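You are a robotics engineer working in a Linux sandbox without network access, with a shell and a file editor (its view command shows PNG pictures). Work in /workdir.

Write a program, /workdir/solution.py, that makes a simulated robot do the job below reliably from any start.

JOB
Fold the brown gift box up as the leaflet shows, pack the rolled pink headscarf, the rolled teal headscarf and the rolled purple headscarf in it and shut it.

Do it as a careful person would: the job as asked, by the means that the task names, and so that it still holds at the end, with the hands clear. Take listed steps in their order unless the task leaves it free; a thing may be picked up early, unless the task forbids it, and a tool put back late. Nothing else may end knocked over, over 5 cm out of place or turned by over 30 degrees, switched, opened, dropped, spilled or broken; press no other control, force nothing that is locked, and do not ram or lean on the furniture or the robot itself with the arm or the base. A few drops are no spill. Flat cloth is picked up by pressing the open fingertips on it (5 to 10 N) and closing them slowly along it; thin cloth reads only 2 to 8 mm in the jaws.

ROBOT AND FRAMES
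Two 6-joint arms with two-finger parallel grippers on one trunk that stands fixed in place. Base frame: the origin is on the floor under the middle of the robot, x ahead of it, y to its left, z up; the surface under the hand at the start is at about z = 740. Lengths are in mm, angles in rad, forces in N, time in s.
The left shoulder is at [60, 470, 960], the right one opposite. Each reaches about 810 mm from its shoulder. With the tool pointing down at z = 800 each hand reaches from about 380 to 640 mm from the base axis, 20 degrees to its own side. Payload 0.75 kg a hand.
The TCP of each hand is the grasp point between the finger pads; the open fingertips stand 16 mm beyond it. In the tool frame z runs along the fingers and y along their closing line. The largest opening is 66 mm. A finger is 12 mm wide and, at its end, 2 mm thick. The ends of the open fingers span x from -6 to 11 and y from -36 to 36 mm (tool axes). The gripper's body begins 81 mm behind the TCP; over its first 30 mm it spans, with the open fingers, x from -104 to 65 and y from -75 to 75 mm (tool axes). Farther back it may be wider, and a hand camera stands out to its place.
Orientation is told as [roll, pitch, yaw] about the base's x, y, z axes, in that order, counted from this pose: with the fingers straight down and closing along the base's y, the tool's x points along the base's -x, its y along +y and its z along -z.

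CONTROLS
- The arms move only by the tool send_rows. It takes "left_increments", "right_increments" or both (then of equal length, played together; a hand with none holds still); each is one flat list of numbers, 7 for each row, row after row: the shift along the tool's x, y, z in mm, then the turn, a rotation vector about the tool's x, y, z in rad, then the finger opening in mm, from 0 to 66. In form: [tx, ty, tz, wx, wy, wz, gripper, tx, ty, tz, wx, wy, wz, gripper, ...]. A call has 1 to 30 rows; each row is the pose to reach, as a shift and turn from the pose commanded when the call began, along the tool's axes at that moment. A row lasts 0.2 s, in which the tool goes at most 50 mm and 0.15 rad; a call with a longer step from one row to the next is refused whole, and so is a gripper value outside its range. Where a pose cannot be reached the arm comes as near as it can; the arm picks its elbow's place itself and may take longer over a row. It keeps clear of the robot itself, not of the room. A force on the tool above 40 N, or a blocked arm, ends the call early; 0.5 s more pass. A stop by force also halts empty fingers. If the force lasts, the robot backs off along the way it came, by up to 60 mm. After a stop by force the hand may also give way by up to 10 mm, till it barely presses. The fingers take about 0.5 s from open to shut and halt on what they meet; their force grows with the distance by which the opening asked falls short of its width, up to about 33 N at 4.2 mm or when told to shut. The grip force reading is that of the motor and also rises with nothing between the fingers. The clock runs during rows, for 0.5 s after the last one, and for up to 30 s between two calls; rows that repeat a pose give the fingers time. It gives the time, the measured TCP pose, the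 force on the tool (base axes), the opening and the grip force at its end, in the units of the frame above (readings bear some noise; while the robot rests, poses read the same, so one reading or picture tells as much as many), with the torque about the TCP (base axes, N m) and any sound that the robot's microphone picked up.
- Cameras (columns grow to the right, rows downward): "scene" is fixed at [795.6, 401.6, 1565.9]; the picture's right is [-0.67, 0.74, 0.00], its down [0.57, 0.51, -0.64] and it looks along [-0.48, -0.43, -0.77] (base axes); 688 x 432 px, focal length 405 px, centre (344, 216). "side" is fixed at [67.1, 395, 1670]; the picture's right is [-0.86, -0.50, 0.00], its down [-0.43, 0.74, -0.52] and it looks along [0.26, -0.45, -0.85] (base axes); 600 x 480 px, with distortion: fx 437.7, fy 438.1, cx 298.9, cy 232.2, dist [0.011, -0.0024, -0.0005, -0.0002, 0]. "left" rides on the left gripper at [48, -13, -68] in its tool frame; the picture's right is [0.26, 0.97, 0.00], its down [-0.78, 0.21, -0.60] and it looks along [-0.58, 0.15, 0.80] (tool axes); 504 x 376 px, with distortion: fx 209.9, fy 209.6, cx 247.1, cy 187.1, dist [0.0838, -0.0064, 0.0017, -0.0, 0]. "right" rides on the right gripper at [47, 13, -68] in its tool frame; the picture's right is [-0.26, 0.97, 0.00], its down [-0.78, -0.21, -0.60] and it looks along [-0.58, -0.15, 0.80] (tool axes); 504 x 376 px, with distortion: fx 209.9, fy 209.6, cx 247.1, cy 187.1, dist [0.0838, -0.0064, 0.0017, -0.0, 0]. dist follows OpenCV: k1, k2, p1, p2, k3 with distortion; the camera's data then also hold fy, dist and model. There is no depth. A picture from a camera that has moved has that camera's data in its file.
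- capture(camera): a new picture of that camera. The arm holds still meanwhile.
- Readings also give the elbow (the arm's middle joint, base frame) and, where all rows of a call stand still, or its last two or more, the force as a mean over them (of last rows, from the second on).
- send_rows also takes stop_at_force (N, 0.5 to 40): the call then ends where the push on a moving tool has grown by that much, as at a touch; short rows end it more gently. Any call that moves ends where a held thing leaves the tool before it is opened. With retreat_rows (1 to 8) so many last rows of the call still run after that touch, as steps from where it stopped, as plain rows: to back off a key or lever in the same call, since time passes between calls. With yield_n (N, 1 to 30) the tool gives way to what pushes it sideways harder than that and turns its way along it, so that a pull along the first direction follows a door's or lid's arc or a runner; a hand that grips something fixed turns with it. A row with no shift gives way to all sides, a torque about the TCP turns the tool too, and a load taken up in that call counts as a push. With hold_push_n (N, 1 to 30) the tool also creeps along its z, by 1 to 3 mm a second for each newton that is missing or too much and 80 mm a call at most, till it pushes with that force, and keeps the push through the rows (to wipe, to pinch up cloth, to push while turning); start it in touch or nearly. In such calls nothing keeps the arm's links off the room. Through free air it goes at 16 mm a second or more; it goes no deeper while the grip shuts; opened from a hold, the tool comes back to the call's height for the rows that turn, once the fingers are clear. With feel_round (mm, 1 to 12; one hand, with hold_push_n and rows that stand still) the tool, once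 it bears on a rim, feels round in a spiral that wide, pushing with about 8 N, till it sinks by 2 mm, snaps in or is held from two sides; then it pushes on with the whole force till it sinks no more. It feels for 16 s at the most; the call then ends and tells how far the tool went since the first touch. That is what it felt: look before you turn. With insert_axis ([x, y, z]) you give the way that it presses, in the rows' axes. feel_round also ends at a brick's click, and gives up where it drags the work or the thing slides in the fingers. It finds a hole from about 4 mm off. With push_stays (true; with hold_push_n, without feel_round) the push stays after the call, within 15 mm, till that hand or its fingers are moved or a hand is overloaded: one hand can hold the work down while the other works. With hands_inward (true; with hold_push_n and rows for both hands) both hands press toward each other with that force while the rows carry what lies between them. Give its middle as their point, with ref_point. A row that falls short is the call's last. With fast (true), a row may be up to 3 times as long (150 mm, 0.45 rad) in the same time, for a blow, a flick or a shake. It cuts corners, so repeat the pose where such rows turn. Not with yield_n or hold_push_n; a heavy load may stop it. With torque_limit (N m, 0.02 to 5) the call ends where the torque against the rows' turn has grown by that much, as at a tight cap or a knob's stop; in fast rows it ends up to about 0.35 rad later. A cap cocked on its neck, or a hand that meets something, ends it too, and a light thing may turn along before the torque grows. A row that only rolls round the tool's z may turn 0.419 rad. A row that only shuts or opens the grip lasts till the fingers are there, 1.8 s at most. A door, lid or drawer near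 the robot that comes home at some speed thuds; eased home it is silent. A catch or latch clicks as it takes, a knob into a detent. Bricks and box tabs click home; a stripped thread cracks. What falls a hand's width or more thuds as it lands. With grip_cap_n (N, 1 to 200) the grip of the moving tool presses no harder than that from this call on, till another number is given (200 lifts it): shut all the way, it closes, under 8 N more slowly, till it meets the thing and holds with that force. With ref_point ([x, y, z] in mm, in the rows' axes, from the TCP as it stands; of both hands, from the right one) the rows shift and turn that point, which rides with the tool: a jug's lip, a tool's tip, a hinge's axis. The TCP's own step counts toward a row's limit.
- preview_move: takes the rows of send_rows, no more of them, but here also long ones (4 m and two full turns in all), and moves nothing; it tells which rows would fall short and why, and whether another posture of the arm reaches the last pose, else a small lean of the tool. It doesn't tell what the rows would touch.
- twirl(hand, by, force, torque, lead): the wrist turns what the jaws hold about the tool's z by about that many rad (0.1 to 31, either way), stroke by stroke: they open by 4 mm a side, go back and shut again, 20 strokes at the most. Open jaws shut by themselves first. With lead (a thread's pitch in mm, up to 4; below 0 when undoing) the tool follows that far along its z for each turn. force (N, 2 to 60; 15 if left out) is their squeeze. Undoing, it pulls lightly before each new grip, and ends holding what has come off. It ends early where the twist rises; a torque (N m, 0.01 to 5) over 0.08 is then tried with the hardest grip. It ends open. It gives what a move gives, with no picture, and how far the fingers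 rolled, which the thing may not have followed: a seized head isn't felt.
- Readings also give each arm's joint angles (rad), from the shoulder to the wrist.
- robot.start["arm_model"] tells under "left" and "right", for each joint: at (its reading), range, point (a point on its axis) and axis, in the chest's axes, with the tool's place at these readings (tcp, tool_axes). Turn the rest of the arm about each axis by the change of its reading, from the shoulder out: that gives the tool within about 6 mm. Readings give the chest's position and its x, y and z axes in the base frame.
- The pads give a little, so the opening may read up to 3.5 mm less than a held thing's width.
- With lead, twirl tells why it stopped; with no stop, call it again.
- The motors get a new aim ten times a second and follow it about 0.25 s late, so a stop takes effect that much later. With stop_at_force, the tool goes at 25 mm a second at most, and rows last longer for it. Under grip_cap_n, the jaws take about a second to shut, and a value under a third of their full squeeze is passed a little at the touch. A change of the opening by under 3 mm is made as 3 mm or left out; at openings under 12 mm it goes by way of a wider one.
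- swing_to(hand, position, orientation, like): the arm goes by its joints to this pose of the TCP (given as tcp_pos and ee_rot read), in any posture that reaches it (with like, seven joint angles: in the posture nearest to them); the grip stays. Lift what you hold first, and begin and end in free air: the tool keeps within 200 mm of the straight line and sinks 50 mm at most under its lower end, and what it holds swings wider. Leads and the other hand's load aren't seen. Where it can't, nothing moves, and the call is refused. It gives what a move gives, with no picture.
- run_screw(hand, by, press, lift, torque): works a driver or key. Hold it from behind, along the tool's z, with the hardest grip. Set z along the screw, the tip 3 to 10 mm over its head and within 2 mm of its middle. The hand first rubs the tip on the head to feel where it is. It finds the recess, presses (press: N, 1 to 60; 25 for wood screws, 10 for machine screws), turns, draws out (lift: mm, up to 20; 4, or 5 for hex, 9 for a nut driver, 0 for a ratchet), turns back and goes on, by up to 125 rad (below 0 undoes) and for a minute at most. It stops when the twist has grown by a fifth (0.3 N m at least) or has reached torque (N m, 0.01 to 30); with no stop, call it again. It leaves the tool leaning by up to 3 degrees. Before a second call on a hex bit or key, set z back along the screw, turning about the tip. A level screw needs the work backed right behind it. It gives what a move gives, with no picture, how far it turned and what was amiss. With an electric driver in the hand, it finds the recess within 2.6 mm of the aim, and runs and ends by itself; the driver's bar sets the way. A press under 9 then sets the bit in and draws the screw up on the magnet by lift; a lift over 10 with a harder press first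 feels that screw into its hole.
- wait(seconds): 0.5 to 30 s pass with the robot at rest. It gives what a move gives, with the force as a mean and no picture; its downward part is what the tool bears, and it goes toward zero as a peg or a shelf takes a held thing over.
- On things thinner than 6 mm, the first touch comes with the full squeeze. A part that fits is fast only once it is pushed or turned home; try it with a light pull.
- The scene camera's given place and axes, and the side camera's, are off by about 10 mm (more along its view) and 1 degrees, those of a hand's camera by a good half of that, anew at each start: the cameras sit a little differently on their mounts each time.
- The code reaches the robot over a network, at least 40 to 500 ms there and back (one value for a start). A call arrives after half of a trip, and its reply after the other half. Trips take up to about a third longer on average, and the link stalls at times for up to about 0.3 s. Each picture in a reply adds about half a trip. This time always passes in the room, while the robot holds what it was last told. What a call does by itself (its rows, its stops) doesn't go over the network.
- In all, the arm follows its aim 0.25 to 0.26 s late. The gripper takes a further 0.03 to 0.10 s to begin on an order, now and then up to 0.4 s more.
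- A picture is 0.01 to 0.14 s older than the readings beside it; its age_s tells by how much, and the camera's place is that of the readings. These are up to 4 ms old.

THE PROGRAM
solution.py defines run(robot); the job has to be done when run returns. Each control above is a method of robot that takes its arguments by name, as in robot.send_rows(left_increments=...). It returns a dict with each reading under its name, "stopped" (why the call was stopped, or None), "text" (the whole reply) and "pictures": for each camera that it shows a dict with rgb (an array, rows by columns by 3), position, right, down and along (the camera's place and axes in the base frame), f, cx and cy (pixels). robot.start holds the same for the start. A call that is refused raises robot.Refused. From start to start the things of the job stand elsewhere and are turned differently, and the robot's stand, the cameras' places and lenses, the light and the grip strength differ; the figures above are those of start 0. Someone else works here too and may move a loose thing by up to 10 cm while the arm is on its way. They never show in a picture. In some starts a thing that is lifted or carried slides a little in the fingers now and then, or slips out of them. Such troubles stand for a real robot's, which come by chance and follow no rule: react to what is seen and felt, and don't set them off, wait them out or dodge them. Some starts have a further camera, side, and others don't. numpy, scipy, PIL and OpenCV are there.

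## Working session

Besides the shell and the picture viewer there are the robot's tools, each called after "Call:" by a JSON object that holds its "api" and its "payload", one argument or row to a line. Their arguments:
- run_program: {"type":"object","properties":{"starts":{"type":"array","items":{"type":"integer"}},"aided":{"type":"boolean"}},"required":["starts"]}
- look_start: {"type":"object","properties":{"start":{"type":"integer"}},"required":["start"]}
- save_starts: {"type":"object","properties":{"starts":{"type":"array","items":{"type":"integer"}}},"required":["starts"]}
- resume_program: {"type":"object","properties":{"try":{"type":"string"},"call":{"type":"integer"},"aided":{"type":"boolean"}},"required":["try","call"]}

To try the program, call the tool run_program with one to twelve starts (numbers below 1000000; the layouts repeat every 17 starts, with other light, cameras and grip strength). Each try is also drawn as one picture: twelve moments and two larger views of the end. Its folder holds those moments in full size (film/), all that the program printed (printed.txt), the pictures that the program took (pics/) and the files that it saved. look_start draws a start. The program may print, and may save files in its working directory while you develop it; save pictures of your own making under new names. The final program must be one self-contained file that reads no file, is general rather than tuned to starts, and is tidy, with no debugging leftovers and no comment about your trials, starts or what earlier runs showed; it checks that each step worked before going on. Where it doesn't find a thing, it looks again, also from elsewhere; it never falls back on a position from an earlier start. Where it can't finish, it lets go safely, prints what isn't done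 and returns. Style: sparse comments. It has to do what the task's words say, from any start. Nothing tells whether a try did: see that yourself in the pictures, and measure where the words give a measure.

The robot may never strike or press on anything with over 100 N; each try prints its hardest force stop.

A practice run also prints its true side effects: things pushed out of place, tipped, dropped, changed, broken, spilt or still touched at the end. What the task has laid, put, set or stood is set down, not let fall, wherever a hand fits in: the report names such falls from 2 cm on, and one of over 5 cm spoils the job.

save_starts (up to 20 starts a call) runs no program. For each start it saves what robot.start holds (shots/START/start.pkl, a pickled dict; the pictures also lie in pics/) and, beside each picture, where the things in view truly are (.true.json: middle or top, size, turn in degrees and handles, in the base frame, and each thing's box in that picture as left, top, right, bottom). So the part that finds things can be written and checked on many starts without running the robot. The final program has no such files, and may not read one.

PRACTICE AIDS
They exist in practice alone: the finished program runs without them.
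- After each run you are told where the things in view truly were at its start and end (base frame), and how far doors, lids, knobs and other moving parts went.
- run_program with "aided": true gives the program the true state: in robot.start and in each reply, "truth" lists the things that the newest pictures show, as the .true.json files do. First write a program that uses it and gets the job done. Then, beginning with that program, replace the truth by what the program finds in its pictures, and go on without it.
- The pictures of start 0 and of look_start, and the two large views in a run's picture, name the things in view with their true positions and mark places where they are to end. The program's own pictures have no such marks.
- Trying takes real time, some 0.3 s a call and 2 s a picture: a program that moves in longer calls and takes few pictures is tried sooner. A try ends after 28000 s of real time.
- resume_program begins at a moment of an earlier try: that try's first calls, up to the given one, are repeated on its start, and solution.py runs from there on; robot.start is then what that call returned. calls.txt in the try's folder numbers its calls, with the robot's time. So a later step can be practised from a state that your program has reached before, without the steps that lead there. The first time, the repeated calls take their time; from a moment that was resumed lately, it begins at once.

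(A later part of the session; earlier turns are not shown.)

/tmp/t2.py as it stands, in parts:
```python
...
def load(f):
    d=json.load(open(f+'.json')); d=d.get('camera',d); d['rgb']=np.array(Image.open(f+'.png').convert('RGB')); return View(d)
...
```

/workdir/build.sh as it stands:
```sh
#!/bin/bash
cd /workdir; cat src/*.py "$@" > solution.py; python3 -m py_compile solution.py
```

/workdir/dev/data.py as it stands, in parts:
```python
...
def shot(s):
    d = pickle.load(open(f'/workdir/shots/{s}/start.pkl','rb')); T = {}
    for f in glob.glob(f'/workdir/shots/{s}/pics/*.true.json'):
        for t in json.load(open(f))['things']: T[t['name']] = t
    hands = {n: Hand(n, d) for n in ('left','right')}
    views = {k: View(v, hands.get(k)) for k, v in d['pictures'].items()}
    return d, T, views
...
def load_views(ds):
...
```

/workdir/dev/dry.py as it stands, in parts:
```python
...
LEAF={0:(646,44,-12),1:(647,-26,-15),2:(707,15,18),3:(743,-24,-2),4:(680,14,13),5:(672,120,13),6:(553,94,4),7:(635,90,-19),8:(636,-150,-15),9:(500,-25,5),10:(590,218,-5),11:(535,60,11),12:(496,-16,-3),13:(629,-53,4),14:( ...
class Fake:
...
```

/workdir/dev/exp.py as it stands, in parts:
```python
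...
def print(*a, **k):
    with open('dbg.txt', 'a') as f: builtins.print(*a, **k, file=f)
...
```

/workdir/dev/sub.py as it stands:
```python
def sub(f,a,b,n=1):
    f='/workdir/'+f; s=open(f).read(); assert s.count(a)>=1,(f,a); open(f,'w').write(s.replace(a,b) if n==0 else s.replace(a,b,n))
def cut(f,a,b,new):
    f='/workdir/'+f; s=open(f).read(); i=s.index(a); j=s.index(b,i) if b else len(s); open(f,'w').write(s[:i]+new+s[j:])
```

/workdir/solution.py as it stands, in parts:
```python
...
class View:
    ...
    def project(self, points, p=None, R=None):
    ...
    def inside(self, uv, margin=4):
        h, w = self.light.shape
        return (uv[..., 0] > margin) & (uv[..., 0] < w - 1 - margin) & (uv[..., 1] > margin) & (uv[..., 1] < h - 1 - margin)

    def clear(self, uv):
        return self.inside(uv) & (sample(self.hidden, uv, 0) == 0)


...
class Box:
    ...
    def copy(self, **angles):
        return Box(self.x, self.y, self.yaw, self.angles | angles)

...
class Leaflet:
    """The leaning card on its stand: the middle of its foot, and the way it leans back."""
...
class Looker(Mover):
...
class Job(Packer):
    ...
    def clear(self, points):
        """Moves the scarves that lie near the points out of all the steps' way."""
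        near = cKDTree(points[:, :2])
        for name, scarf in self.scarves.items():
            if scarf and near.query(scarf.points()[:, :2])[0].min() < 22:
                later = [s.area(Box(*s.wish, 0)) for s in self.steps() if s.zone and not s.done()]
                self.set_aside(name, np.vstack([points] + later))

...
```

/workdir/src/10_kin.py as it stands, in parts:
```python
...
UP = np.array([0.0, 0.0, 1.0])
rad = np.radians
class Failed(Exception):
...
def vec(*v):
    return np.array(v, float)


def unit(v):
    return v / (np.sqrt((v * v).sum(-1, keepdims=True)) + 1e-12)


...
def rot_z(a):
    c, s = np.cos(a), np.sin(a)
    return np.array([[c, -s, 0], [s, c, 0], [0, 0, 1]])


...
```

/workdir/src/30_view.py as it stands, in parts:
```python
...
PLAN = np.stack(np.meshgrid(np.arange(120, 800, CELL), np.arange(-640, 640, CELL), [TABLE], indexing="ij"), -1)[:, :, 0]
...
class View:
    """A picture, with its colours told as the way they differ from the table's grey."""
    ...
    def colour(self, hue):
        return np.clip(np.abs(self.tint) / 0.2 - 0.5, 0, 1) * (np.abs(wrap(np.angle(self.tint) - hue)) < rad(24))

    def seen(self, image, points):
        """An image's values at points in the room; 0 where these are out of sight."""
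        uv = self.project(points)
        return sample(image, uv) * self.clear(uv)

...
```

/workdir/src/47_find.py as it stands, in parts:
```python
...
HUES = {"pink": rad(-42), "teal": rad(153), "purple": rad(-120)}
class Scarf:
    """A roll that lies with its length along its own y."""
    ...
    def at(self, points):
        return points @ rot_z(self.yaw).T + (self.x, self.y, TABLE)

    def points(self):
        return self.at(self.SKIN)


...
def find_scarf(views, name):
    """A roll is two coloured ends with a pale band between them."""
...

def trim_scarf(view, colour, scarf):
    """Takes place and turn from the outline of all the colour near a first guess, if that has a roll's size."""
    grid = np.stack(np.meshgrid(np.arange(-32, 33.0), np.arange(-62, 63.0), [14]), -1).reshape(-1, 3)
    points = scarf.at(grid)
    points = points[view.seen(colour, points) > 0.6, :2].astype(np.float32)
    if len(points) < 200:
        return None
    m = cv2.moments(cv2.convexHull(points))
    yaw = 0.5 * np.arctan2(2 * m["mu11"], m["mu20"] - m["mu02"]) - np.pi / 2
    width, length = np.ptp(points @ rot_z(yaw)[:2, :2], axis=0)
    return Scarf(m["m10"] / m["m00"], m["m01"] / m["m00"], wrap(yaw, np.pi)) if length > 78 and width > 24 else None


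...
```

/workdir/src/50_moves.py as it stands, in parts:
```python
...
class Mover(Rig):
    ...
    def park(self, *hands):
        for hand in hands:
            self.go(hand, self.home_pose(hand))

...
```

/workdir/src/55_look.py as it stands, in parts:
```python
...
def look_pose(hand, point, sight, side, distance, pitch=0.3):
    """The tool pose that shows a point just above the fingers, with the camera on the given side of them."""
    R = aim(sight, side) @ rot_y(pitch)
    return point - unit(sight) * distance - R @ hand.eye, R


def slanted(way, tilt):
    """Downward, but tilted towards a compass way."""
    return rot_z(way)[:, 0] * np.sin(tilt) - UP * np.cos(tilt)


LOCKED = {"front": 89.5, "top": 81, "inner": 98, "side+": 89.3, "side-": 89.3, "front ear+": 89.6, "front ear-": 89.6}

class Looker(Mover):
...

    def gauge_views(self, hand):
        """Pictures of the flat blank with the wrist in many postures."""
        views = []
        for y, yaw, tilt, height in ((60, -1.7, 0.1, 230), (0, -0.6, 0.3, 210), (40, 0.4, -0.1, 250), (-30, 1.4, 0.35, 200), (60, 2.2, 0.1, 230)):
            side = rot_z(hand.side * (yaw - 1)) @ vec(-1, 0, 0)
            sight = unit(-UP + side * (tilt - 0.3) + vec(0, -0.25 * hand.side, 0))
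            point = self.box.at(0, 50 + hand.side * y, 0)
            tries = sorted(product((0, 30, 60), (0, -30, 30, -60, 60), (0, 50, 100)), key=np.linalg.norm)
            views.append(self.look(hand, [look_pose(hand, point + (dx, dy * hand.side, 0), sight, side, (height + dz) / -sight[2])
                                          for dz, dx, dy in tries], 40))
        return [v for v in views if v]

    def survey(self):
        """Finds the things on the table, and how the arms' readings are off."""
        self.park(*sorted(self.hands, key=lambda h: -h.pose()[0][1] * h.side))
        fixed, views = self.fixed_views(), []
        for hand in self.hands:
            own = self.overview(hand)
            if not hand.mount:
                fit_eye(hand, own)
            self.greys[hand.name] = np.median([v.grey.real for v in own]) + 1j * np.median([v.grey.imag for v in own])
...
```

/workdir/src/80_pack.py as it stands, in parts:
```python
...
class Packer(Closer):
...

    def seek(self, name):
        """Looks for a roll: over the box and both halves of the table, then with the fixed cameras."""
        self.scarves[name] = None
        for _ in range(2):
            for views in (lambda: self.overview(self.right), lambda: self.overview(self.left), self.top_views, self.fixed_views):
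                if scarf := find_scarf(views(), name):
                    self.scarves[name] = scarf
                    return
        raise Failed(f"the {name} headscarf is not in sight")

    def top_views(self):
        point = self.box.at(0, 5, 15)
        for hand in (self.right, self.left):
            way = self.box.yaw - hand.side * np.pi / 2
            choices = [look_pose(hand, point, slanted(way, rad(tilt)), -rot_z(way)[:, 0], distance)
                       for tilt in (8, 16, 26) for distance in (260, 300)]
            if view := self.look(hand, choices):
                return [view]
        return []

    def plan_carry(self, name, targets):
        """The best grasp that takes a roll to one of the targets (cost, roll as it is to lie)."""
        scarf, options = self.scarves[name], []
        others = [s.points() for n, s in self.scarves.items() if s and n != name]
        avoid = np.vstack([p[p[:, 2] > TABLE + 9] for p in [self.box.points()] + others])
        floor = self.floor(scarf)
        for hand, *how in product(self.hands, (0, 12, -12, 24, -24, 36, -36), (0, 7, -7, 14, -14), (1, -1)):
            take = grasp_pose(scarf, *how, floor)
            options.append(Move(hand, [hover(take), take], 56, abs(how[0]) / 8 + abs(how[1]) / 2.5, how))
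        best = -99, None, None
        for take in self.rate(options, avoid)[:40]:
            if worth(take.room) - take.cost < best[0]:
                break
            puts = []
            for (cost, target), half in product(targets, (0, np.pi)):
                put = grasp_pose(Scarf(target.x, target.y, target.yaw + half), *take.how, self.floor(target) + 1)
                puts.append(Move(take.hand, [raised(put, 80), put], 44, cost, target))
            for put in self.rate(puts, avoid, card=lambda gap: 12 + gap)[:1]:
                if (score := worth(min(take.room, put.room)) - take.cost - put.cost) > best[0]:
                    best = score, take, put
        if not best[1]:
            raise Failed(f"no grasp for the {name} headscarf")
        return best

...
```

View /tmp/m.png

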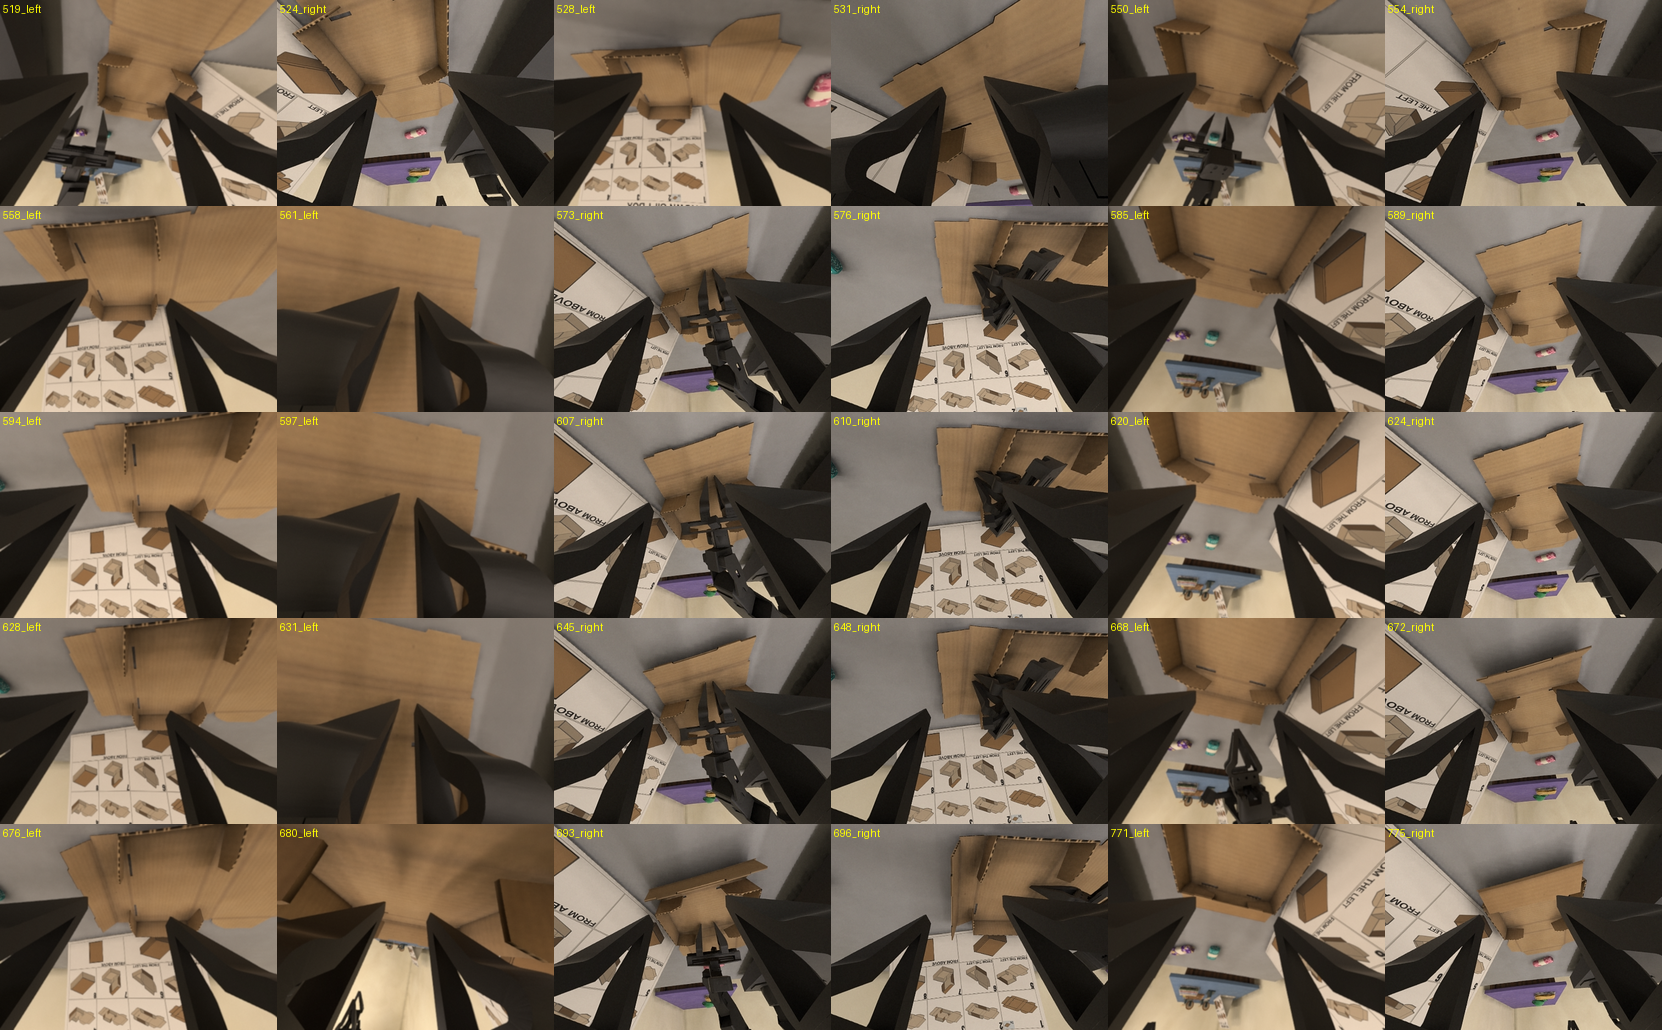

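View /workdir/runs/061_start65/film.png

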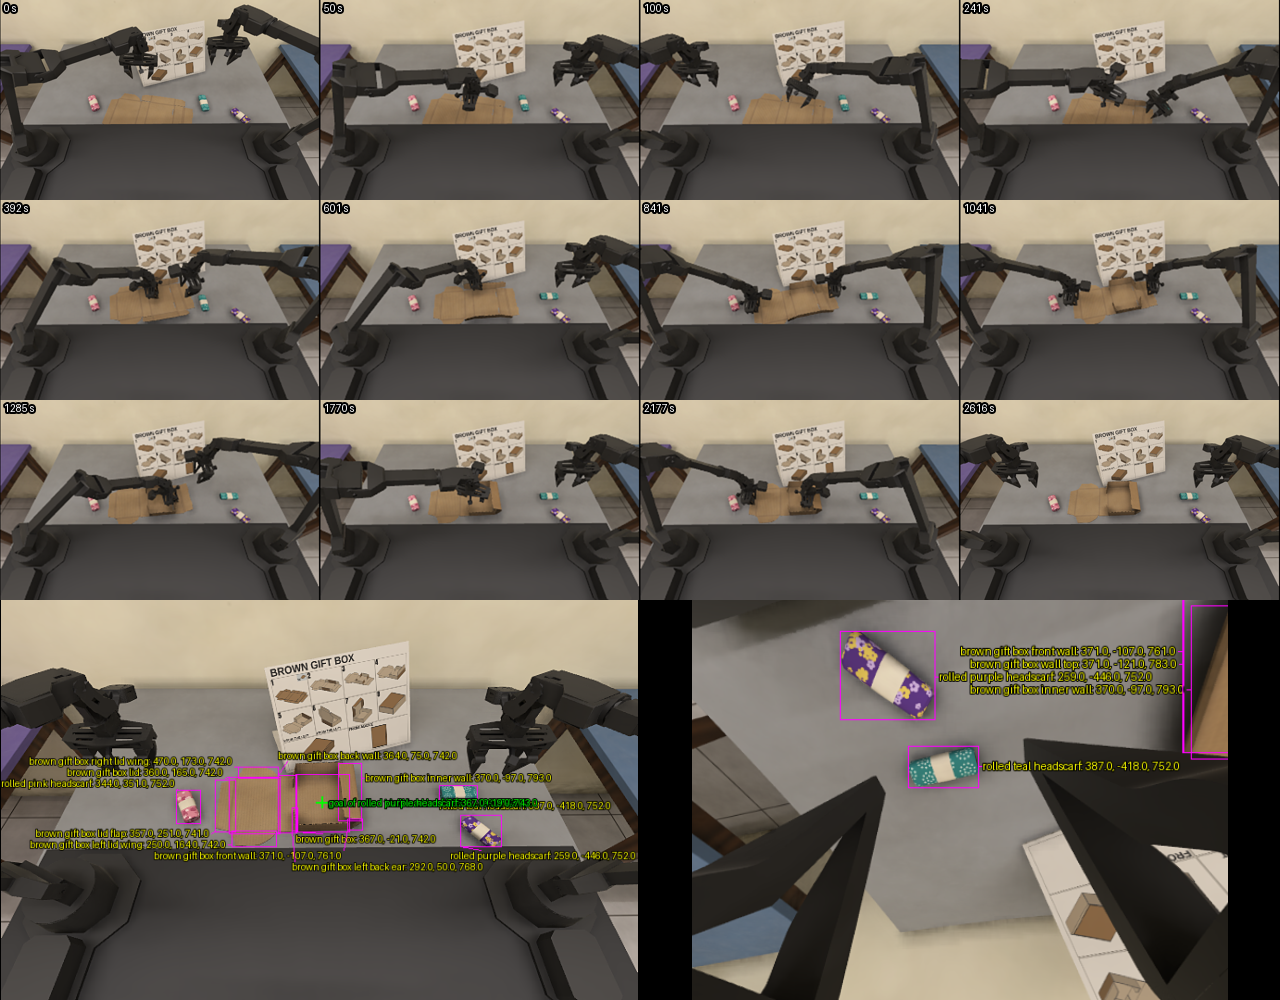

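```bash
cd /workdir && cat dev/sub.py dev/dry.py | head -90; cat src/20_rig.py
```

```text
def sub(f,a,b,n=1):
    f='/workdir/'+f; s=open(f).read(); assert s.count(a)>=1,(f,a); open(f,'w').write(s.replace(a,b) if n==0 else s.replace(a,b,n))
def cut(f,a,b,new):
    f='/workdir/'+f; s=open(f).read(); i=s.index(a); j=s.index(b,i) if b else len(s); open(f,'w').write(s[:i]+new+s[j:])
import sys; sys.path.insert(0,'/workdir/dev')
from data import *
import solution as S, multiprocessing as mp, traceback, io, contextlib
LEAF={0:(646,44,-12),1:(647,-26,-15),2:(707,15,18),3:(743,-24,-2),4:(680,14,13),5:(672,120,13),6:(553,94,4),7:(635,90,-19),8:(636,-150,-15),9:(500,-25,5),10:(590,218,-5),11:(535,60,11),12:(496,-16,-3),13:(629,-53,4),14:(536,-121,18),15:(670,-73,-3),16:(681,-60,-9)}
class Fake:
    class Refused(Exception): pass
    def __init__(s,d): s.start=d; s.r=dict(d,stopped=None,text='',truth=[]); s.n=0
    def __getattr__(s,n):
        def f(**k): s.n+=1; return s.r
        return f
def note(self,reply):
    for h in self.hands: h.q=h.aimed+h.sag-BAND*h.way-h.load; h.width=max(h.grip,40*h.laden); h.force=np.zeros(3)
    return reply
Rig.note=note; Mover.press=lambda s,h,f: f; Mover.debug=lambda *a,**k: None; Rig.realign=lambda s: None
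Hand.drift=lambda s: np.zeros(3)
of=Mover.follow
def follow(s,*a,**k):
    try: of(s,*a,**k)
    except Failed: print('[UNREACH',[f.name+str(f.lineno) for f in traceback.extract_stack()[-4:-1]],']',end=' '); raise
Mover.follow=follow
Looker.picture=lambda s,c: s
def locate(s,name):
    n=len(s.box_views(name))
    if s.box.angles['back']==50: s.box=s.box.copy(**s.seen)
    if n<2: print(f'[{name}: {n} views]',end=' ')
Looker.locate=locate; Looker.peek=lambda s,*n: None; Looker.confirm=lambda s,h: None; Packer.still_there=lambda *a: None; _lock=Folder.lock; Folder.lock=lambda s,*a: (_lock(s,*a),setattr(s,"locked",True))
def one(k):
    d,T,_=shot(k); job=Job(Fake(d)); b=T['brown gift box']; job.box=Box(*b['centre'][:2],rad(b['yaw'])); l=LEAF[k%17]; job.leaflet=Leaflet(l[0],l[1],rad(l[2]))
    job.scarves={n:Scarf(*T[f'rolled {n} headscarf']['centre'][:2],rad(T[f'rolled {n} headscarf']['yaw'])) for n in HUES}
    job.table=(PLAN[...,0]>job.things()[:-1,0].min()-20)&(abs(PLAN[...,1])<600)
    S.find_scarf=lambda v,n: job.scarves[n] and Scarf(**vars(job.scarves[n]))
    out=io.StringIO(); t=time.time()
    od,oc=job.drag,job.carry
    job.drag=lambda tr,av:(print(f'>{tr[-1].x:.0f},{tr[-1].y:.0f},{tr[-1].yaw*57.3:.0f}',end=' '),od(tr,av))
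    def carry(n,tg):
        s,a,b=job.plan_carry(n,tg); print(f'{n[:2]}{a.hand.name[0].upper()}{a.how[:2]}{s:.0f}@{b.how.x:.0f},{b.how.y:.0f}'.replace(' ',''),end=' '); oc(n,tg)
    job.carry=carry
    with contextlib.redirect_stdout(out):
        try:
            job.park(*job.hands)
            for st in job.steps():
                if st.plan:
                    a=st.act; st.act=lambda a=a,st=st:(print(f'{st.plan()[0]:.0f}',end=' '),a())
                job.work(st)
        except Exception as e: print('FAIL',st.title,e, '' if isinstance(e,Failed) else traceback.format_exc()[-700:])
    return f'{k:2}: {out.getvalue()} {job.robot.n}c {time.time()-t:.0f}s'
if __name__=='__main__':
    with mp.Pool() as P:
        for o in P.imap(one,[int(a) for a in sys.argv[1:]] or range(17)): print(o,flush=True)


class Rig:
    """Plays joint paths on the robot, leading each joint by its friction."""

    def __init__(self, robot):
        self.robot = robot
        self.left, self.right = self.hands = [Hand(n, robot.start) for n in ("left", "right")]
        self.clicks = 0

    def other(self, hand):
        return self.right if hand is self.left else self.left

    def note(self, reply):
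        for hand in self.hands:
            hand.read(reply)
        self.clicks += sum(line.count("click") for line in reply["text"].split("\n") if line.startswith("heard"))
        return reply

    @staticmethod
    def lead(hand, path, push):
        aims, here, way = [], hand.q, hand.way
        forces = np.broadcast_to(0 if push is None else push, (len(path), 3))
        for i, (q, _) in enumerate(path):
            step = q - here
            moving = (np.abs(step) > 0.0015) & (hand.holding is None)
            way = np.where(moving, np.sign(step), way if i or hand.holding is not None else 0)
            here = np.where(moving, q, here)
            a = q - hand.sag + BAND * way + hand.load
            if push is not None:
                a = a + hand.give(q, forces[i])
            aims.append(a)
        hand.way = way
        return aims

    def play(self, paths, push=None, **options):
        """paths: {hand: [(joints, opening), ...]}; push: {hand: force that its tips put on the world}."""
        push = push or {}
        count = max(map(len, paths.values()))
        paths = {h: list(p) + [p[-1]] * (count - len(p)) for h, p in paths.items()}
        before = {h: h.q.copy() for h in paths}
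        aims = {h: self.lead(h, p, push.get(h)) for h, p in paths.items()}
        self.stream({h: list(zip(aims[h], [grip for _, grip in paths[h]])) for h in paths}, options)
        for h, path in paths.items():
            h.goal = path[-1][0]
            if h not in push and not h.load.any():
                moved = (np.abs(h.q - before[h]) > 0.004) & (h.way != 0)
                h.learn(np.where(moved, 0.4, 0) * np.clip(h.q - h.goal, -0.015, 0.015))
            if h.holding is not None:
                h.holding = h.holding + 0.5 * max(np.linalg.norm(h.force) - 27, 0) * UP

    def stream(self, aims, options, first=44):
        """Sends aims as rows of legal length, and goes on where a call ended because a grip lost touch."""
        rows = {h: [(h.aimed, h.grip)] for h in aims}
        for i, targets in enumerate(zip(*aims.values())):
            parts = 0
            while not parts or max(h.stride(line, 44 if i else first) for h, line in lines.items()) > 1:
                parts += 1
                lines = {h: np.linspace(rows[h][-1][0], q, parts + 1) for h, (q, _) in zip(aims, targets)}
            for h, (_, grip) in zip(aims, targets):
                rows[h] += [(q, grip) for q in lines[h][1:]]
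        for i in range(1, len(rows[h]), 30):
            args = {}
            for h in rows:
                p0, R0 = h.nominal(h.aimed)
                flat = []
                for a, grip in rows[h][i:i + 30]:
                    p, R = h.nominal(a)
                    flat += [*(R0.T @ (p - p0)), *turn_of(R0.T @ R), np.clip(grip, 0, 66)]
                args[h.name + "_increments"] = [float(x) for x in flat]
                h.aimed, h.grip = a, grip
            try:
                reply = self.note(self.robot.send_rows(**args, **options))
            except self.robot.Refused as refusal:
                self.realign()
                raise Failed(refusal) from None
            if not reply["stopped"] and "out of reach" not in reply["text"]:
                continue
            self.trouble(reply)
            lost = re.search(r"stopped in row (\d+).*left the tool", reply["text"])
            if lost and not any(h.laden and h.width < 25 for h in self.hands):
                rest = {h: path[i + int(lost[1]) - 1:] for h, path in rows.items()}
                count = len(rest[h])
                for h in self.hands:
                    rest.setdefault(h, [(h.aimed, h.grip)] * count)
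                    h.aimed = h.q.copy()
                return self.stream(rest, options, first=9)
            self.realign()
            raise Failed(reply["stopped"] or "a pose was out of reach")

    def realign(self):
        """After a call that was cut short, tells each arm to stay where it is."""
        for hand in self.hands:
            hand.aimed, hand.goal, hand.load = hand.q.copy(), hand.q.copy(), np.zeros(6)
            p, R = hand.nominal(hand.q)
            angles = Rotation.from_matrix(R * (-1, 1, -1)).as_euler("xyz")
            try:
                self.note(self.robot.swing_to(hand=hand.name, position=p.tolist(), orientation=angles.tolist()))
            except self.robot.Refused:
                pass

    def trouble(self, reply):
        pass

    def settle(self, *hands, within=1.2, tries=4):
        for _ in range(tries):
            off = [h for h in hands if self.miss(h) > within]
            if not off:
                return
            for h in off:
                stuck = np.abs(h.q - h.goal) > 0.002
                h.learn(np.where(stuck, 0.5, 0) * np.clip(h.q - h.goal, -0.01, 0.01))
            self.play({h: [(h.goal, h.grip)] for h in off})

    @staticmethod
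    def miss(hand):
        (p, R), (g, G) = hand.pose(), hand.pose(hand.goal)
        return max(np.linalg.norm(p + R @ (0, y, TIP_Z) - g - G @ (0, y, TIP_Z)) for y in (-30, 30))
```

```bash
cd /workdir && cat > /tmp/e1.py <<'EOF'
import sys; sys.path.insert(0,'/workdir/dev')
from sub import *
cut('src/55_look.py','    def gauge_views(self, hand):','    def survey(self):','''    def gauge_views(self, hand):
        """Pictures of the flat blank with the wrist in many postures."""
        views = []
        tries = sorted(product((0, 30, 60), (0, -30, 30, -60, 60, -100, -140), (0, 50, 100, 150)), key=np.linalg.norm)
        for y, yaw, tilt, height in GAUGE_POSTURES:
            side = rot_z(hand.side * (yaw - 1)) @ vec(-1, 0, 0)
            sight = unit(-UP + side * (tilt - 0.3) + vec(0, -0.25 * hand.side, 0))
            point = self.box.at(0, 50 + hand.side * y, 0)
            poses = (look_pose(hand, point + (dx, dy * hand.side, 0), sight, side, (height + dz) / -sight[2]) for dz, dx, dy in tries)
            if len(views) < 6 and (view := self.look(hand, poses, 40)):
                views.append(view)
        return views

''')
sub('src/55_look.py','''LOCKED = {''','''GAUGE_POSTURES = ((60, -1.7, 0.1, 230), (0, -0.6, 0.3, 210), (40, 0.4, -0.1, 250), (-30, 1.4, 0.35, 200), (60, 2.2, 0.1, 230),
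                  (60, 0.9, 0.1, 220), (80, -0.1, 0.3, 230), (60, -1.1, 0, 240), (80, 1.8, 0.3, 210))
LOCKED = {''')
sub('src/47_find.py','''def trim_scarf(''','''def glimpse(views, name):
    """The middle of the largest patch that has a roll's colour, or None."""
    plan = np.max([v.seen(v.colour(HUES[name]), PLAN + 14 * UP) for v in views] + [0 * PLAN[..., 0]], axis=0)
    patches = cv2.blur(plan, (9, 9)) - 2 * cv2.blur(plan, (51, 51))
    i, j = np.unravel_index(patches.argmax(), patches.shape)
    return PLAN[i, j] if patches[i, j] > 0.12 else None


def trim_scarf(''')
cut('src/80_pack.py','    def seek(self, name):','    def plan_carry(','''    def seek(self, name):
        """Looks for a roll over both halves of the table, in the box and with the fixed cameras; then closer, where its colour shows."""
        self.scarves[name] = None
        for look in [partial(self.overview, h) for h in self.hands] + [self.top_views, self.fixed_views]:
            views = look()
            scarf = find_scarf(views, name)
            if not scarf and (point := glimpse(views, name)) is not None:
                scarf = self.close_look(point, name)
            if scarf:
                self.scarves[name] = scarf
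                return
            self.park(*self.hands)
        raise Failed(f"the {name} headscarf is not in sight")

    def close_look(self, point, name):
        hand = self.left if point[1] > 0 else self.right
        for way in rad(np.array([0, -90, 90, 180])) * hand.side:
            choices = [look_pose(hand, point, slanted(way, rad(tilt)), -rot_z(way)[:, 0], distance, 0.2)
                       for distance in (250, 310) for tilt in (10, 0, 22, -12)]
            if scarf := find_scarf([v for v in [self.look(hand, choices)] if v], name):
                return scarf

    def top_views(self):
        point = self.box.at(0, 5, 15)
        for hand in (self.right, self.left):
            way = self.box.yaw - hand.side * np.pi / 2
            choices = [look_pose(hand, point, slanted(way, rad(tilt)), -rot_z(way)[:, 0], distance)
                       for tilt in (8, 16, 26) for distance in (260, 300)]
            if view := self.look(hand, choices):
                return [view]
        return []

''')
EOF
python3 /tmp/e1.py; head -22 src/10_kin.py; cat dev/data.py; cat src/45_room.py
```

```text
"""Folds a mailer box from its flat blank, packs three rolled scarves in it and shuts it."""
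import re
from dataclasses import dataclass
from itertools import product
from typing import Callable

import cv2
import numpy as np
from scipy.ndimage import binary_closing, map_coordinates
from scipy.optimize import least_squares
from scipy.spatial import cKDTree
from scipy.spatial.transform import Rotation

TABLE = 740.0
UP = np.array([0.0, 0.0, 1.0])
rad = np.radians


class Failed(Exception):
    pass


import os; os.environ['OMP_NUM_THREADS']='1'; os.environ['OPENBLAS_NUM_THREADS']='1'
import sys, pickle, json, glob, time, numpy as np
sys.path.insert(0,'/workdir'); from solution import *
np.set_printoptions(precision=1, suppress=True, linewidth=170)
from builtins import print
def shot(s):
    d = pickle.load(open(f'/workdir/shots/{s}/start.pkl','rb')); T = {}
    for f in glob.glob(f'/workdir/shots/{s}/pics/*.true.json'):
        for t in json.load(open(f))['things']: T[t['name']] = t
    hands = {n: Hand(n, d) for n in ('left','right')}
    views = {k: View(v, hands.get(k)) for k, v in d['pictures'].items()}
    return d, T, views
def starts(): return sorted(int(s) for s in os.listdir('/workdir/shots'))
START=pickle.load(open('/workdir/shots/0/start.pkl','rb'))
def load_views(ds):
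    out=[]
    for d in ds:
        v=View(dict(rgb=d['rgb'],f=d['focal'][0],fy=d['focal'][1],cx=d['centre'][0],cy=d['centre'][1],dist=d['dist'],position=d['p'],right=d['R'][:,0],down=d['R'][:,1],along=d['R'][:,2]),None,d['grey'])
        v.hand=d['hand']
        if 'hidden' in d: v.hidden=np.unpackbits(d['hidden'])[:v.light.size].reshape(v.light.shape)
        elif v.hand:
            h=Hand(v.hand,START); m=np.zeros_like(v.hidden)
            for s in (-1,1): cv2.fillConvexPoly(m,cv2.convexHull(v.project(finger_corners(d['width'],s,72),h.eye,h.eye_axes).astype(np.int32)),1)
            v.hidden|=cv2.dilate(m,np.ones((9,9),np.uint8))
        v.q=d['q']; v.width=d['width']; out.append(v)
    return out
def poly(im,v,P,col=(255,0,0),closed=True):
    P=np.array(P,float); Q=np.vstack([np.linspace(a,b,12) for a,b in zip(P,np.roll(P,-1,0) if closed else P[1:])])
    ok=(Q-v.p)@v.R[:,2]>20; uv=v.project(Q)*im.shape[1]/v.rgb.shape[1]+(im.shape[1]/v.rgb.shape[1]-1)/2
    for a,b,o in zip(uv,uv[1:],ok[1:]&ok[:-1]):
        if o and abs(a).max()<3000 and abs(b).max()<3000: cv2.line(im,tuple((a*16).astype(int)),tuple((b*16).astype(int)),col,1,cv2.LINE_AA,4)
def draw_leaf(im,v,l,col=(255,0,0)):
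    up=vec(np.sin(l.LEAN),0,np.cos(l.LEAN)); poly(im,v,np.array([(0,-210,0),(0,210,0),up*323+(0,210,0),up*323+(0,-210,0)])@l.R.T+l.foot,col)
def sheet(ims,cols,scale=1.,name='/tmp/m.png'):
    h=int(376*scale); w=int(504*scale); M=np.zeros((h*((len(ims)+cols-1)//cols),w*cols,3),np.uint8)
    for i,im in enumerate(ims): M[i//cols*h:i//cols*h+h,i%cols*w:i%cols*w+w]=cv2.resize(im,(w,h),interpolation=cv2.INTER_AREA)
    cv2.imwrite(name,M[...,::-1])


# ---------------------------------------------------------------- clearance

def outside(d):
    """Signed distance from a block, given how far a point is beyond its three pairs of faces."""
    return np.sqrt((np.maximum(d, 0) ** 2).sum(0)) + np.minimum(d.max(0), 0)


def solid_gap(points, low, high):
    """Signed distance from each point to the nearest of some upright blocks."""
    points = points.T[:, None]
    return outside(np.maximum(low.T[..., None] - points, points - high.T[..., None])).min(0)


def skin(low, high, step=22):
    """Points on a block's edges."""
    axes = [np.linspace(a, b, int((b - a) / step) + 2) for a, b in zip(low, high)]
    grid = np.stack(np.meshgrid(*axes), -1).reshape(-1, 3)
    return grid[((grid == low) | (grid == high)).sum(1) >= 2]


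BODY = np.array([[(-26, -77, -104), (26, 77, -79)], [(-106, -33, -137), (30, 33, -81)],
                 [(25, -28, -100), (66, 28, -58)], [(-42, -42, -240), (42, 42, -135)]], float)
CARGO = np.array([[(-52, -22, -20), (57, 22, 22)]], float)
BODY_SKIN = np.vstack([skin(*block) for block in BODY])
PLATE = np.array([[(-300, -600, 780), (170, 600, 840)], [(-20, 390, 840), (140, 550, 1000)],
                  [(-20, -550, 840), (140, -390, 1000)]], float)


FINGER_EDGES = np.vstack([finger_corners(0, s, d)[4:] for s in (-1, 1) for d in range(0, 70, 2)])
FINGER_SKIN = np.vstack([finger_corners(0, s, d)[4:] for s in (-1, 1) for d in (0, 15, 30, 48, 65)])


def opened(points, width):
    return points + np.sign(points) * (0, width / 2, 0)


def finger_gap(points, width):
    """Signed distance from points in the tool frame to the tapering fingers."""
    x, y, d = points[:, 0], np.abs(points[:, 1]) - width / 2, TIP_Z - points[:, 2]
    along = np.clip(d, 0, 97)
    wide = np.minimum(along, 70)
    return outside(np.array([0.95 * np.maximum(-2.3 - 0.32 * wide - x, x - 7.6 - 0.237 * wide), np.maximum(-d, d - 97),
                             np.maximum(0.22 + 0.082 * along - y, 0.95 * (y - np.minimum(2.3 + 0.348 * along, 75 - width / 2)))]))


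class Shape:
    """One arm in one posture."""

    def __init__(self, hand, q, width):
        self.p, self.R = hand.pose(q)
        self.width, self.blocks = width, np.vstack([BODY, CARGO]) if hand.laden else BODY
        elbow, wrist, _ = hand.chain(q)
        self.forearm = hand.shoulder + wrist + np.arange(7)[:, None] / 6 * (elbow - wrist)
        self.body = self.p + BODY_SKIN @ self.R.T
        self.fingers = self.p + opened(FINGER_SKIN, width) @ self.R.T

    def gap(self, points):
        points = (points - self.p) @ self.R
        points = points[(np.abs(points - (-20, 0, -110)) < (135, 125, 175)).all(1)]
        if not len(points):
            return 48.0
        return min(solid_gap(points, self.blocks[:, 0], self.blocks[:, 1]).min(), finger_gap(points, self.width).min())

    def gap_to_arm(self, other):
        between = np.linalg.norm(self.forearm[:, None] - other.forearm, axis=2).min() - 90
        for a, b in ((self, other), (other, self)):
            arm = solid_gap((b.forearm - a.p) @ a.R, BODY[:, 0], BODY[:, 1]).min() - 45
            between = min(between, arm, a.gap(np.vstack([b.body, b.fingers])))
        return between


class Leaflet:
    """The leaning card on its stand: the middle of its foot, and the way it leans back."""
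    WIDTH, DEPTH, HEIGHT, LEAN = 420.0, 193.0, 265.0, rad(35)

    def __init__(self, x, y, yaw):
        self.foot, self.R = vec(x, y, TABLE), rot_z(yaw)

    def gap(self, points):
        x, y, z = ((points - self.foot) @ self.R).T
        return outside(np.array([np.maximum(z * np.sin(self.LEAN) - x * np.cos(self.LEAN), x - self.DEPTH - 20),
                                 np.abs(y) - self.WIDTH / 2, z - self.HEIGHT]))


def room_gap(shape, leaflet, shy=0):
    """How far an arm is from the table, the robot's own stand and the leaflet."""
    points = np.vstack([shape.body, shape.fingers])
    gaps = [shape.body[:, 2].min() - TABLE - 10, solid_gap(shape.forearm[:4], PLATE[:, 0], PLATE[:, 1]).min() - 40]
    if points[:, 0].min() < 230:
        gaps.append(solid_gap(points, PLATE[:, 0], PLATE[:, 1]).min() - shy)
    if leaflet:
        gaps += [leaflet.gap(points).min(), leaflet.gap(shape.forearm).min() - 45]
    return min(gaps)


def ease(q):
    """How far a posture is from the ends of the arm's range, about in millimetres."""
    return min(100 * (q - Q_LOW).min(), 100 * (Q_HIGH - q).min())


def touch_pose(point, R, finger=0, width=0.0):
    """The tool pose that puts a fingertip's lowest corner (finger 0: the point between both) on a point."""
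    x = TIP_X - 4.95 * np.clip(R[2, 0] * 10, -1, 1)
    return point - R @ vec(x, finger * (width / 2 + 0.22), TIP_Z), R


def between(a, b, step):
    """Poses from a to b on the straight line, without a."""
    (p0, R0), (p1, R1) = a, b
    r = turn_of(R0.T @ R1)
    n = int(np.ceil(max(np.linalg.norm(p1 - p0) / step, np.linalg.norm(r) * 300 / step, 1)))
    return [(p0 + (p1 - p0) * t, R0 @ turn(r * t)) for t in np.arange(1, n + 1) / n]


def joint_line(a, b, step=0.09):
    n = int(np.ceil(max(np.abs((b - a) * (1.3, 1.3, 1.3, 0.8, 0.8, 0.7)).max() / step, 1)))
    return [a + (b - a) * t for t in np.arange(1, n + 1) / n]


def raised(pose, by):
    return pose[0] + by * UP, pose[1]


def backed(pose, box, name, width=0.0):
    """Backs the fingers off a panel's outer face until they just touch it; also tells how far."""
    (p, R), (F, t) = pose, box.frames()[name]
    points = (p + opened(FINGER_EDGES, width) @ R.T - t) @ F
    corners = np.array(PANELS[name][3])
    over = np.all((points[:, :2] > corners.min(0)) & (points[:, :2] < corners.max(0)), axis=1)
    depth = points[over, 2].max(initial=0)
    return (p - depth * F[:, 2], R), depth
```

```bash
cd /workdir && sed -i 's/^from itertools import product/from functools import partial\nfrom itertools import product/' src/10_kin.py && ./build.sh && cat > dev/t_gl.py <<'EOF'
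import sys; sys.path.insert(0,'/workdir/dev')
from data import *
from PIL import Image
def pic(run,f):
    d=json.load(open(f'/workdir/runs/{run}/pics/{f}.json')); d['rgb']=np.array(Image.open(f'/workdir/runs/{run}/pics/{f}.png').convert('RGB')); return View(d)
def gl(views,name):
    plan = np.max([v.seen(v.colour(HUES[name]), PLAN + 14 * UP) for v in views] + [0 * PLAN[..., 0]], axis=0)
    patches = cv2.blur(plan, (9, 9)) - 2 * cv2.blur(plan, (51, 51))
    i, j = np.unravel_index(patches.argmax(), patches.shape)
    return f'{PLAN[i, j,:2]} {patches[i,j]:.2f}'
for fs in (['1064_left','1067_left','1070_left'],['1055_right','1058_right','1061_right'],['1073_right'],['1074_scene'],['1075_side']):
    V=[pic('061_start60',f) for f in fs]
    print(fs[0],*[f'{n} {gl(V,n)} {bool(find_scarf(V,n))} |' for n in HUES])
for f in sorted(glob.glob('/workdir/runs/0[56]*/survey.pkl'))[-14:]:
    ds,T,b=pickle.load(open(f,'rb')); V=load_views(ds)
    print(f.split('/')[-2],[T[f'rolled {n} headscarf']['centre'][:2] for n in HUES if f'rolled {n} headscarf' in T])
    for tag,vs in (('L',V[:3]),('R',V[3:6]),('F',[v for v in V if not v.hand])):
        print('   ',tag,*[f'{n[:2]} {gl(vs,n)} {int(bool(find_scarf(vs,n)))} |' for n in HUES])
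EOF
python3 dev/t_gl.py
```

```text
1064_left pink [268. 356.] 0.82 False | teal [ 120. -640.] 0.00 False | purple [ 120. -640.] 0.00 False |
1055_right pink [ 236. -268.] 0.02 False | teal [ 404. -500.] 0.73 False | purple [ 212. -336.] 0.61 False |
1073_right pink [204. 280.] 0.00 False | teal [ 120. -640.] 0.00 False | purple [200. 340.] 0.45 False |
1074_scene pink [296. 340.] 0.80 False | teal [ 420. -492.] 0.79 True | purple [ 236. -268.] 0.04 False |
1075_side pink [ 220. -268.] 0.03 False | teal [ 320. -496.] 0.78 False | purple [ 224. -340.] 0.19 False |
054_start9 [[235.0, 313.0], [362.0, -500.0], [225.0, -301.0]]
    L pi [248. 288.] 0.59 0 | te [228. 324.] 0.00 0 | pu [ 120. -640.] 0.00 0 |
    R pi [ 240. -264.] 0.03 0 | te [ 404. -488.] 0.77 1 | pu [ 240. -272.] 0.27 0 |
    F pi [236. 372.] 0.71 1 | te [ 396. -440.] 0.79 1 | pu [ 216. -344.] 0.57 1 |
055_start19 [[448.0, 391.0], [455.0, -275.0], [302.0, -424.0]]
    L pi [424. 416.] 0.74 1 | te [ 120. -640.] 0.00 0 | pu [ 120. -640.] 0.00 0 |
    R pi [ 336. -428.] 0.02 0 | te [ 428. -292.] 0.80 1 | pu [ 336. -436.] 0.58 1 |
    F pi [456. 336.] 0.69 1 | te [ 428. -292.] 0.76 1 | pu [ 332. -436.] 0.71 1 |
055_start22 [[274.0, 485.0], [419.0, -175.0], [298.0, -226.0]]
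    L pi [304. 504.] 0.71 1 | te [ 456. -144.] 0.74 0 | pu [ 120. -640.] 0.00 0 |
    R pi [ 332. -192.] 0.06 0 | te [ 412. -184.] 0.79 1 | pu [ 288. -240.] 0.66 1 |
    F pi [240. 468.] 0.63 1 | te [ 412. -184.] 0.75 1 | pu [ 332. -184.] 0.60 1 |
055_start26 [[235.0, 313.0], [362.0, -500.0], [225.0, -301.0]]
    L pi [244. 280.] 0.81 1 | te [ 120. -640.] 0.00 0 | pu [ 120. -640.] 0.00 0 |
    R pi [ 240. -264.] 0.04 0 | te [ 400. -484.] 0.77 0 | pu [ 236. -332.] 0.44 0 |
    F pi [240. 272.] 0.75 1 | te [ 404. -496.] 0.68 1 | pu [ 220. -324.] 0.60 1 |
055_start28 [[255.0, 378.0], [381.0, -370.0], [311.0, -492.0]]
    L pi [268. 356.] 0.82 1 | te [ 120. -640.] 0.00 0 | pu [ 120. -640.] 0.00 0 |
    R pi [ 344. -480.] 0.05 0 | te [ 364. -392.] 0.78 1 | pu [ 284. -496.] 0.60 1 |
    F pi [272. 356.] 0.77 1 | te [ 396. -344.] 0.80 1 | pu [ 268. -500.] 0.48 1 |
055_start29 [[338.0, 391.0], [415.0, -241.0], [325.0, -401.0]]
    L pi [304. 388.] 0.81 1 | te [ 388. -208.] 0.73 0 | pu [ 120. -640.] 0.00 0 |
    R pi [ 304. -372.] 0.08 0 | te [ 388. -224.] 0.80 1 | pu [ 344. -432.] 0.67 1 |
    F pi [304. 396.] 0.81 1 | te [ 384. -216.] 0.78 1 | pu [ 340. -432.] 0.61 1 |
055_start31 [[344.0, 351.0], [341.0, -264.0], [259.0, -446.0]]
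    L pi [320. 336.] 0.80 1 | te [ 120. -640.] 0.00 0 | pu [ 120. -640.] 0.00 0 |
    R pi [ 240. -468.] 0.04 0 | te [ 312. -264.] 0.83 1 | pu [ 284. -428.] 0.62 1 |
    F pi [380. 372.] 0.75 1 | te [ 376. -272.] 0.74 1 | pu [ 300. -424.] 0.64 1 |
059_start38 [[529.0, 325.0], [333.0, -296.0], [509.0, -291.0]]
    L pi [504. 308.] 0.76 1 | te [ 120. -640.] 0.00 0 | pu [ 496. -272.] 0.44 0 |
    R pi [508. 292.] 0.57 0 | te [ 312. -284.] 0.81 1 | pu [ 488. -284.] 0.68 1 |
    F pi [496. 316.] 0.69 1 | te [ 304. -288.] 0.76 1 | pu [ 488. -284.] 0.76 1 |
060_start44 [[363.0, 502.0], [625.0, -135.0], [479.0, -248.0]]
    L pi [396. 492.] 0.74 0 | te [636. -88.] 0.47 0 | pu [ 468. -212.] 0.52 0 |
    R pi [ 476. -216.] 0.09 0 | te [ 616. -168.] 0.77 1 | pu [ 468. -216.] 0.60 1 |
    F pi [392. 484.] 0.77 1 | te [ 620. -164.] 0.77 1 | pu [ 480. -276.] 0.70 1 |
060_start47 [[332.0, 211.0], [485.0, -411.0], [355.0, -387.0]]
    L pi [356. 232.] 0.73 1 | te [ 120. -640.] 0.00 0 | pu [ 120. -640.] 0.00 0 |
    R pi [ 316. -364.] 0.07 0 | te [ 480. -380.] 0.80 1 | pu [ 324. -376.] 0.70 1 |
    F pi [308. 188.] 0.71 1 | te [ 444. -476.] 0.73 1 | pu [ 304. -388.] 0.73 1 |
060_start49 [[487.0, 393.0], [522.0, -273.0], [415.0, -415.0]]
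    L pi [472. 368.] 0.81 1 | te [ 528. -228.] 0.86 0 | pu [ 120. -640.] 0.00 0 |
    R pi [ 400. -376.] 0.12 0 | te [ 508. -296.] 0.79 1 | pu [ 404. -388.] 0.73 1 |
    F pi [476. 360.] 0.73 1 | te [ 508. -296.] 0.77 1 | pu [ 396. -376.] 0.54 1 |
060_start50 [[343.0, 285.0], [344.0, -321.0], [413.0, -450.0]]
    L pi [320. 292.] 0.77 1 | te [ 120. -640.] 0.00 0 | pu [ 120. -640.] 0.00 0 |
    R pi [ 440. -448.] 0.07 0 | te [ 312. -336.] 0.80 1 | pu [ 380. -464.] 0.67 1 |
    F pi [376. 264.] 0.76 1 | te [ 372. -316.] 0.79 1 | pu [ 368. -468.] 0.57 1 |
060_start51 [[261.0, 216.0], [259.0, -351.0], [251.0, -489.0]]
    L pi [296. 232.] 0.87 0 | te [ 120. -640.] 0.00 0 | pu [ 120. -640.] 0.00 0 |
    R pi [ 272. -452.] 0.03 0 | te [ 284. -320.] 0.80 1 | pu [ 244. -516.] 0.55 1 |
    F pi [300. 224.] 0.78 1 | te [ 284. -316.] 0.78 1 | pu [ 240. -520.] 0.59 1 |
060_start52 [[577.0, 264.0], [471.0, -277.0], [470.0, -380.0]]
    L pi [552. 272.] 0.78 1 | te [ 120. -640.] 0.00 0 | pu [ 120. -640.] 0.00 0 |
    R pi [556. 280.] 0.80 0 | te [ 444. -268.] 0.81 1 | pu [ 444. -396.] 0.73 1 |
    F pi [608. 248.] 0.79 1 | te [ 444. -260.] 0.77 1 | pu [ 440. -400.] 0.64 1 |
```

```bash
cd /workdir && sed -i 's/if patches\[i, j\] > 0.12 else None/if patches[i, j] > 0.2 else None/' src/47_find.py && ./build.sh && cat > dev/t_cl.py <<'EOF'
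import sys; sys.path.insert(0,'/workdir/dev')
from dry import *
d,T,_=shot(9); job=Job(Fake(d)); job.box=Box(385,-66,0).copy(**LOCKED,back=36,lid=2,flap=45,**{'wing+':90,'wing-':90}); l=LEAF[9]; job.leaflet=Leaflet(l[0],l[1],rad(l[2]))
job.park(*job.hands)
Looker.picture=lambda s,h: View(dict(d['pictures'][h.name],rgb=np.full((376,504,3),150,np.uint8)),h,0)
rng=np.random.default_rng(0)
import solution as S
for pitch,dists in ((0.2,(250,310)),(0.3,(250,310)),(0.3,(310,250)),(0.36,(310,250))):
  res=[]
  for x,y in product((215,260,350,450,560),(-560,-450,-330,240,330,450,560)):
    for k in range(2):
      sc=Scarf(x,y,rng.uniform(0,3.14)); point=sc.at(vec(0,rng.choice([-35,35]),0)); hand=job.left if y>0 else job.right; n=0; got=0
      for way in rad(np.array([0,-90,90,180]))*hand.side:
        choices=[look_pose(hand, point, slanted(way, rad(tilt)), -rot_z(way)[:, 0], distance, pitch) for distance in dists for tilt in (10, 0, 22, -12)]
        v=job.look(hand,choices); n+=1
        if v and v.inside(uv:=v.project(sc.points())).all() and v.clear(uv).mean()>0.75: got=n; break
      res.append(got)
  print(pitch,dists,np.bincount(res,minlength=5),''.join(map(str,res)))
EOF
python3 dev/t_cl.py
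```

```text
0.2 (250, 310) [ 0 54 12  4  0] 1111111112113121111111111111121321111211111311112111122121131121112121
0.3 (250, 310) [ 0 59 11  0  0] 1111112111111111111121122111111111111221111111111111211112212111111112
0.3 (310, 250) [ 0 70  0  0  0] 1111111111111111111111111111111111111111111111111111111111111111111111
0.36 (310, 250) [ 0 70  0  0  0] 1111111111111111111111111111111111111111111111111111111111111111111111
```

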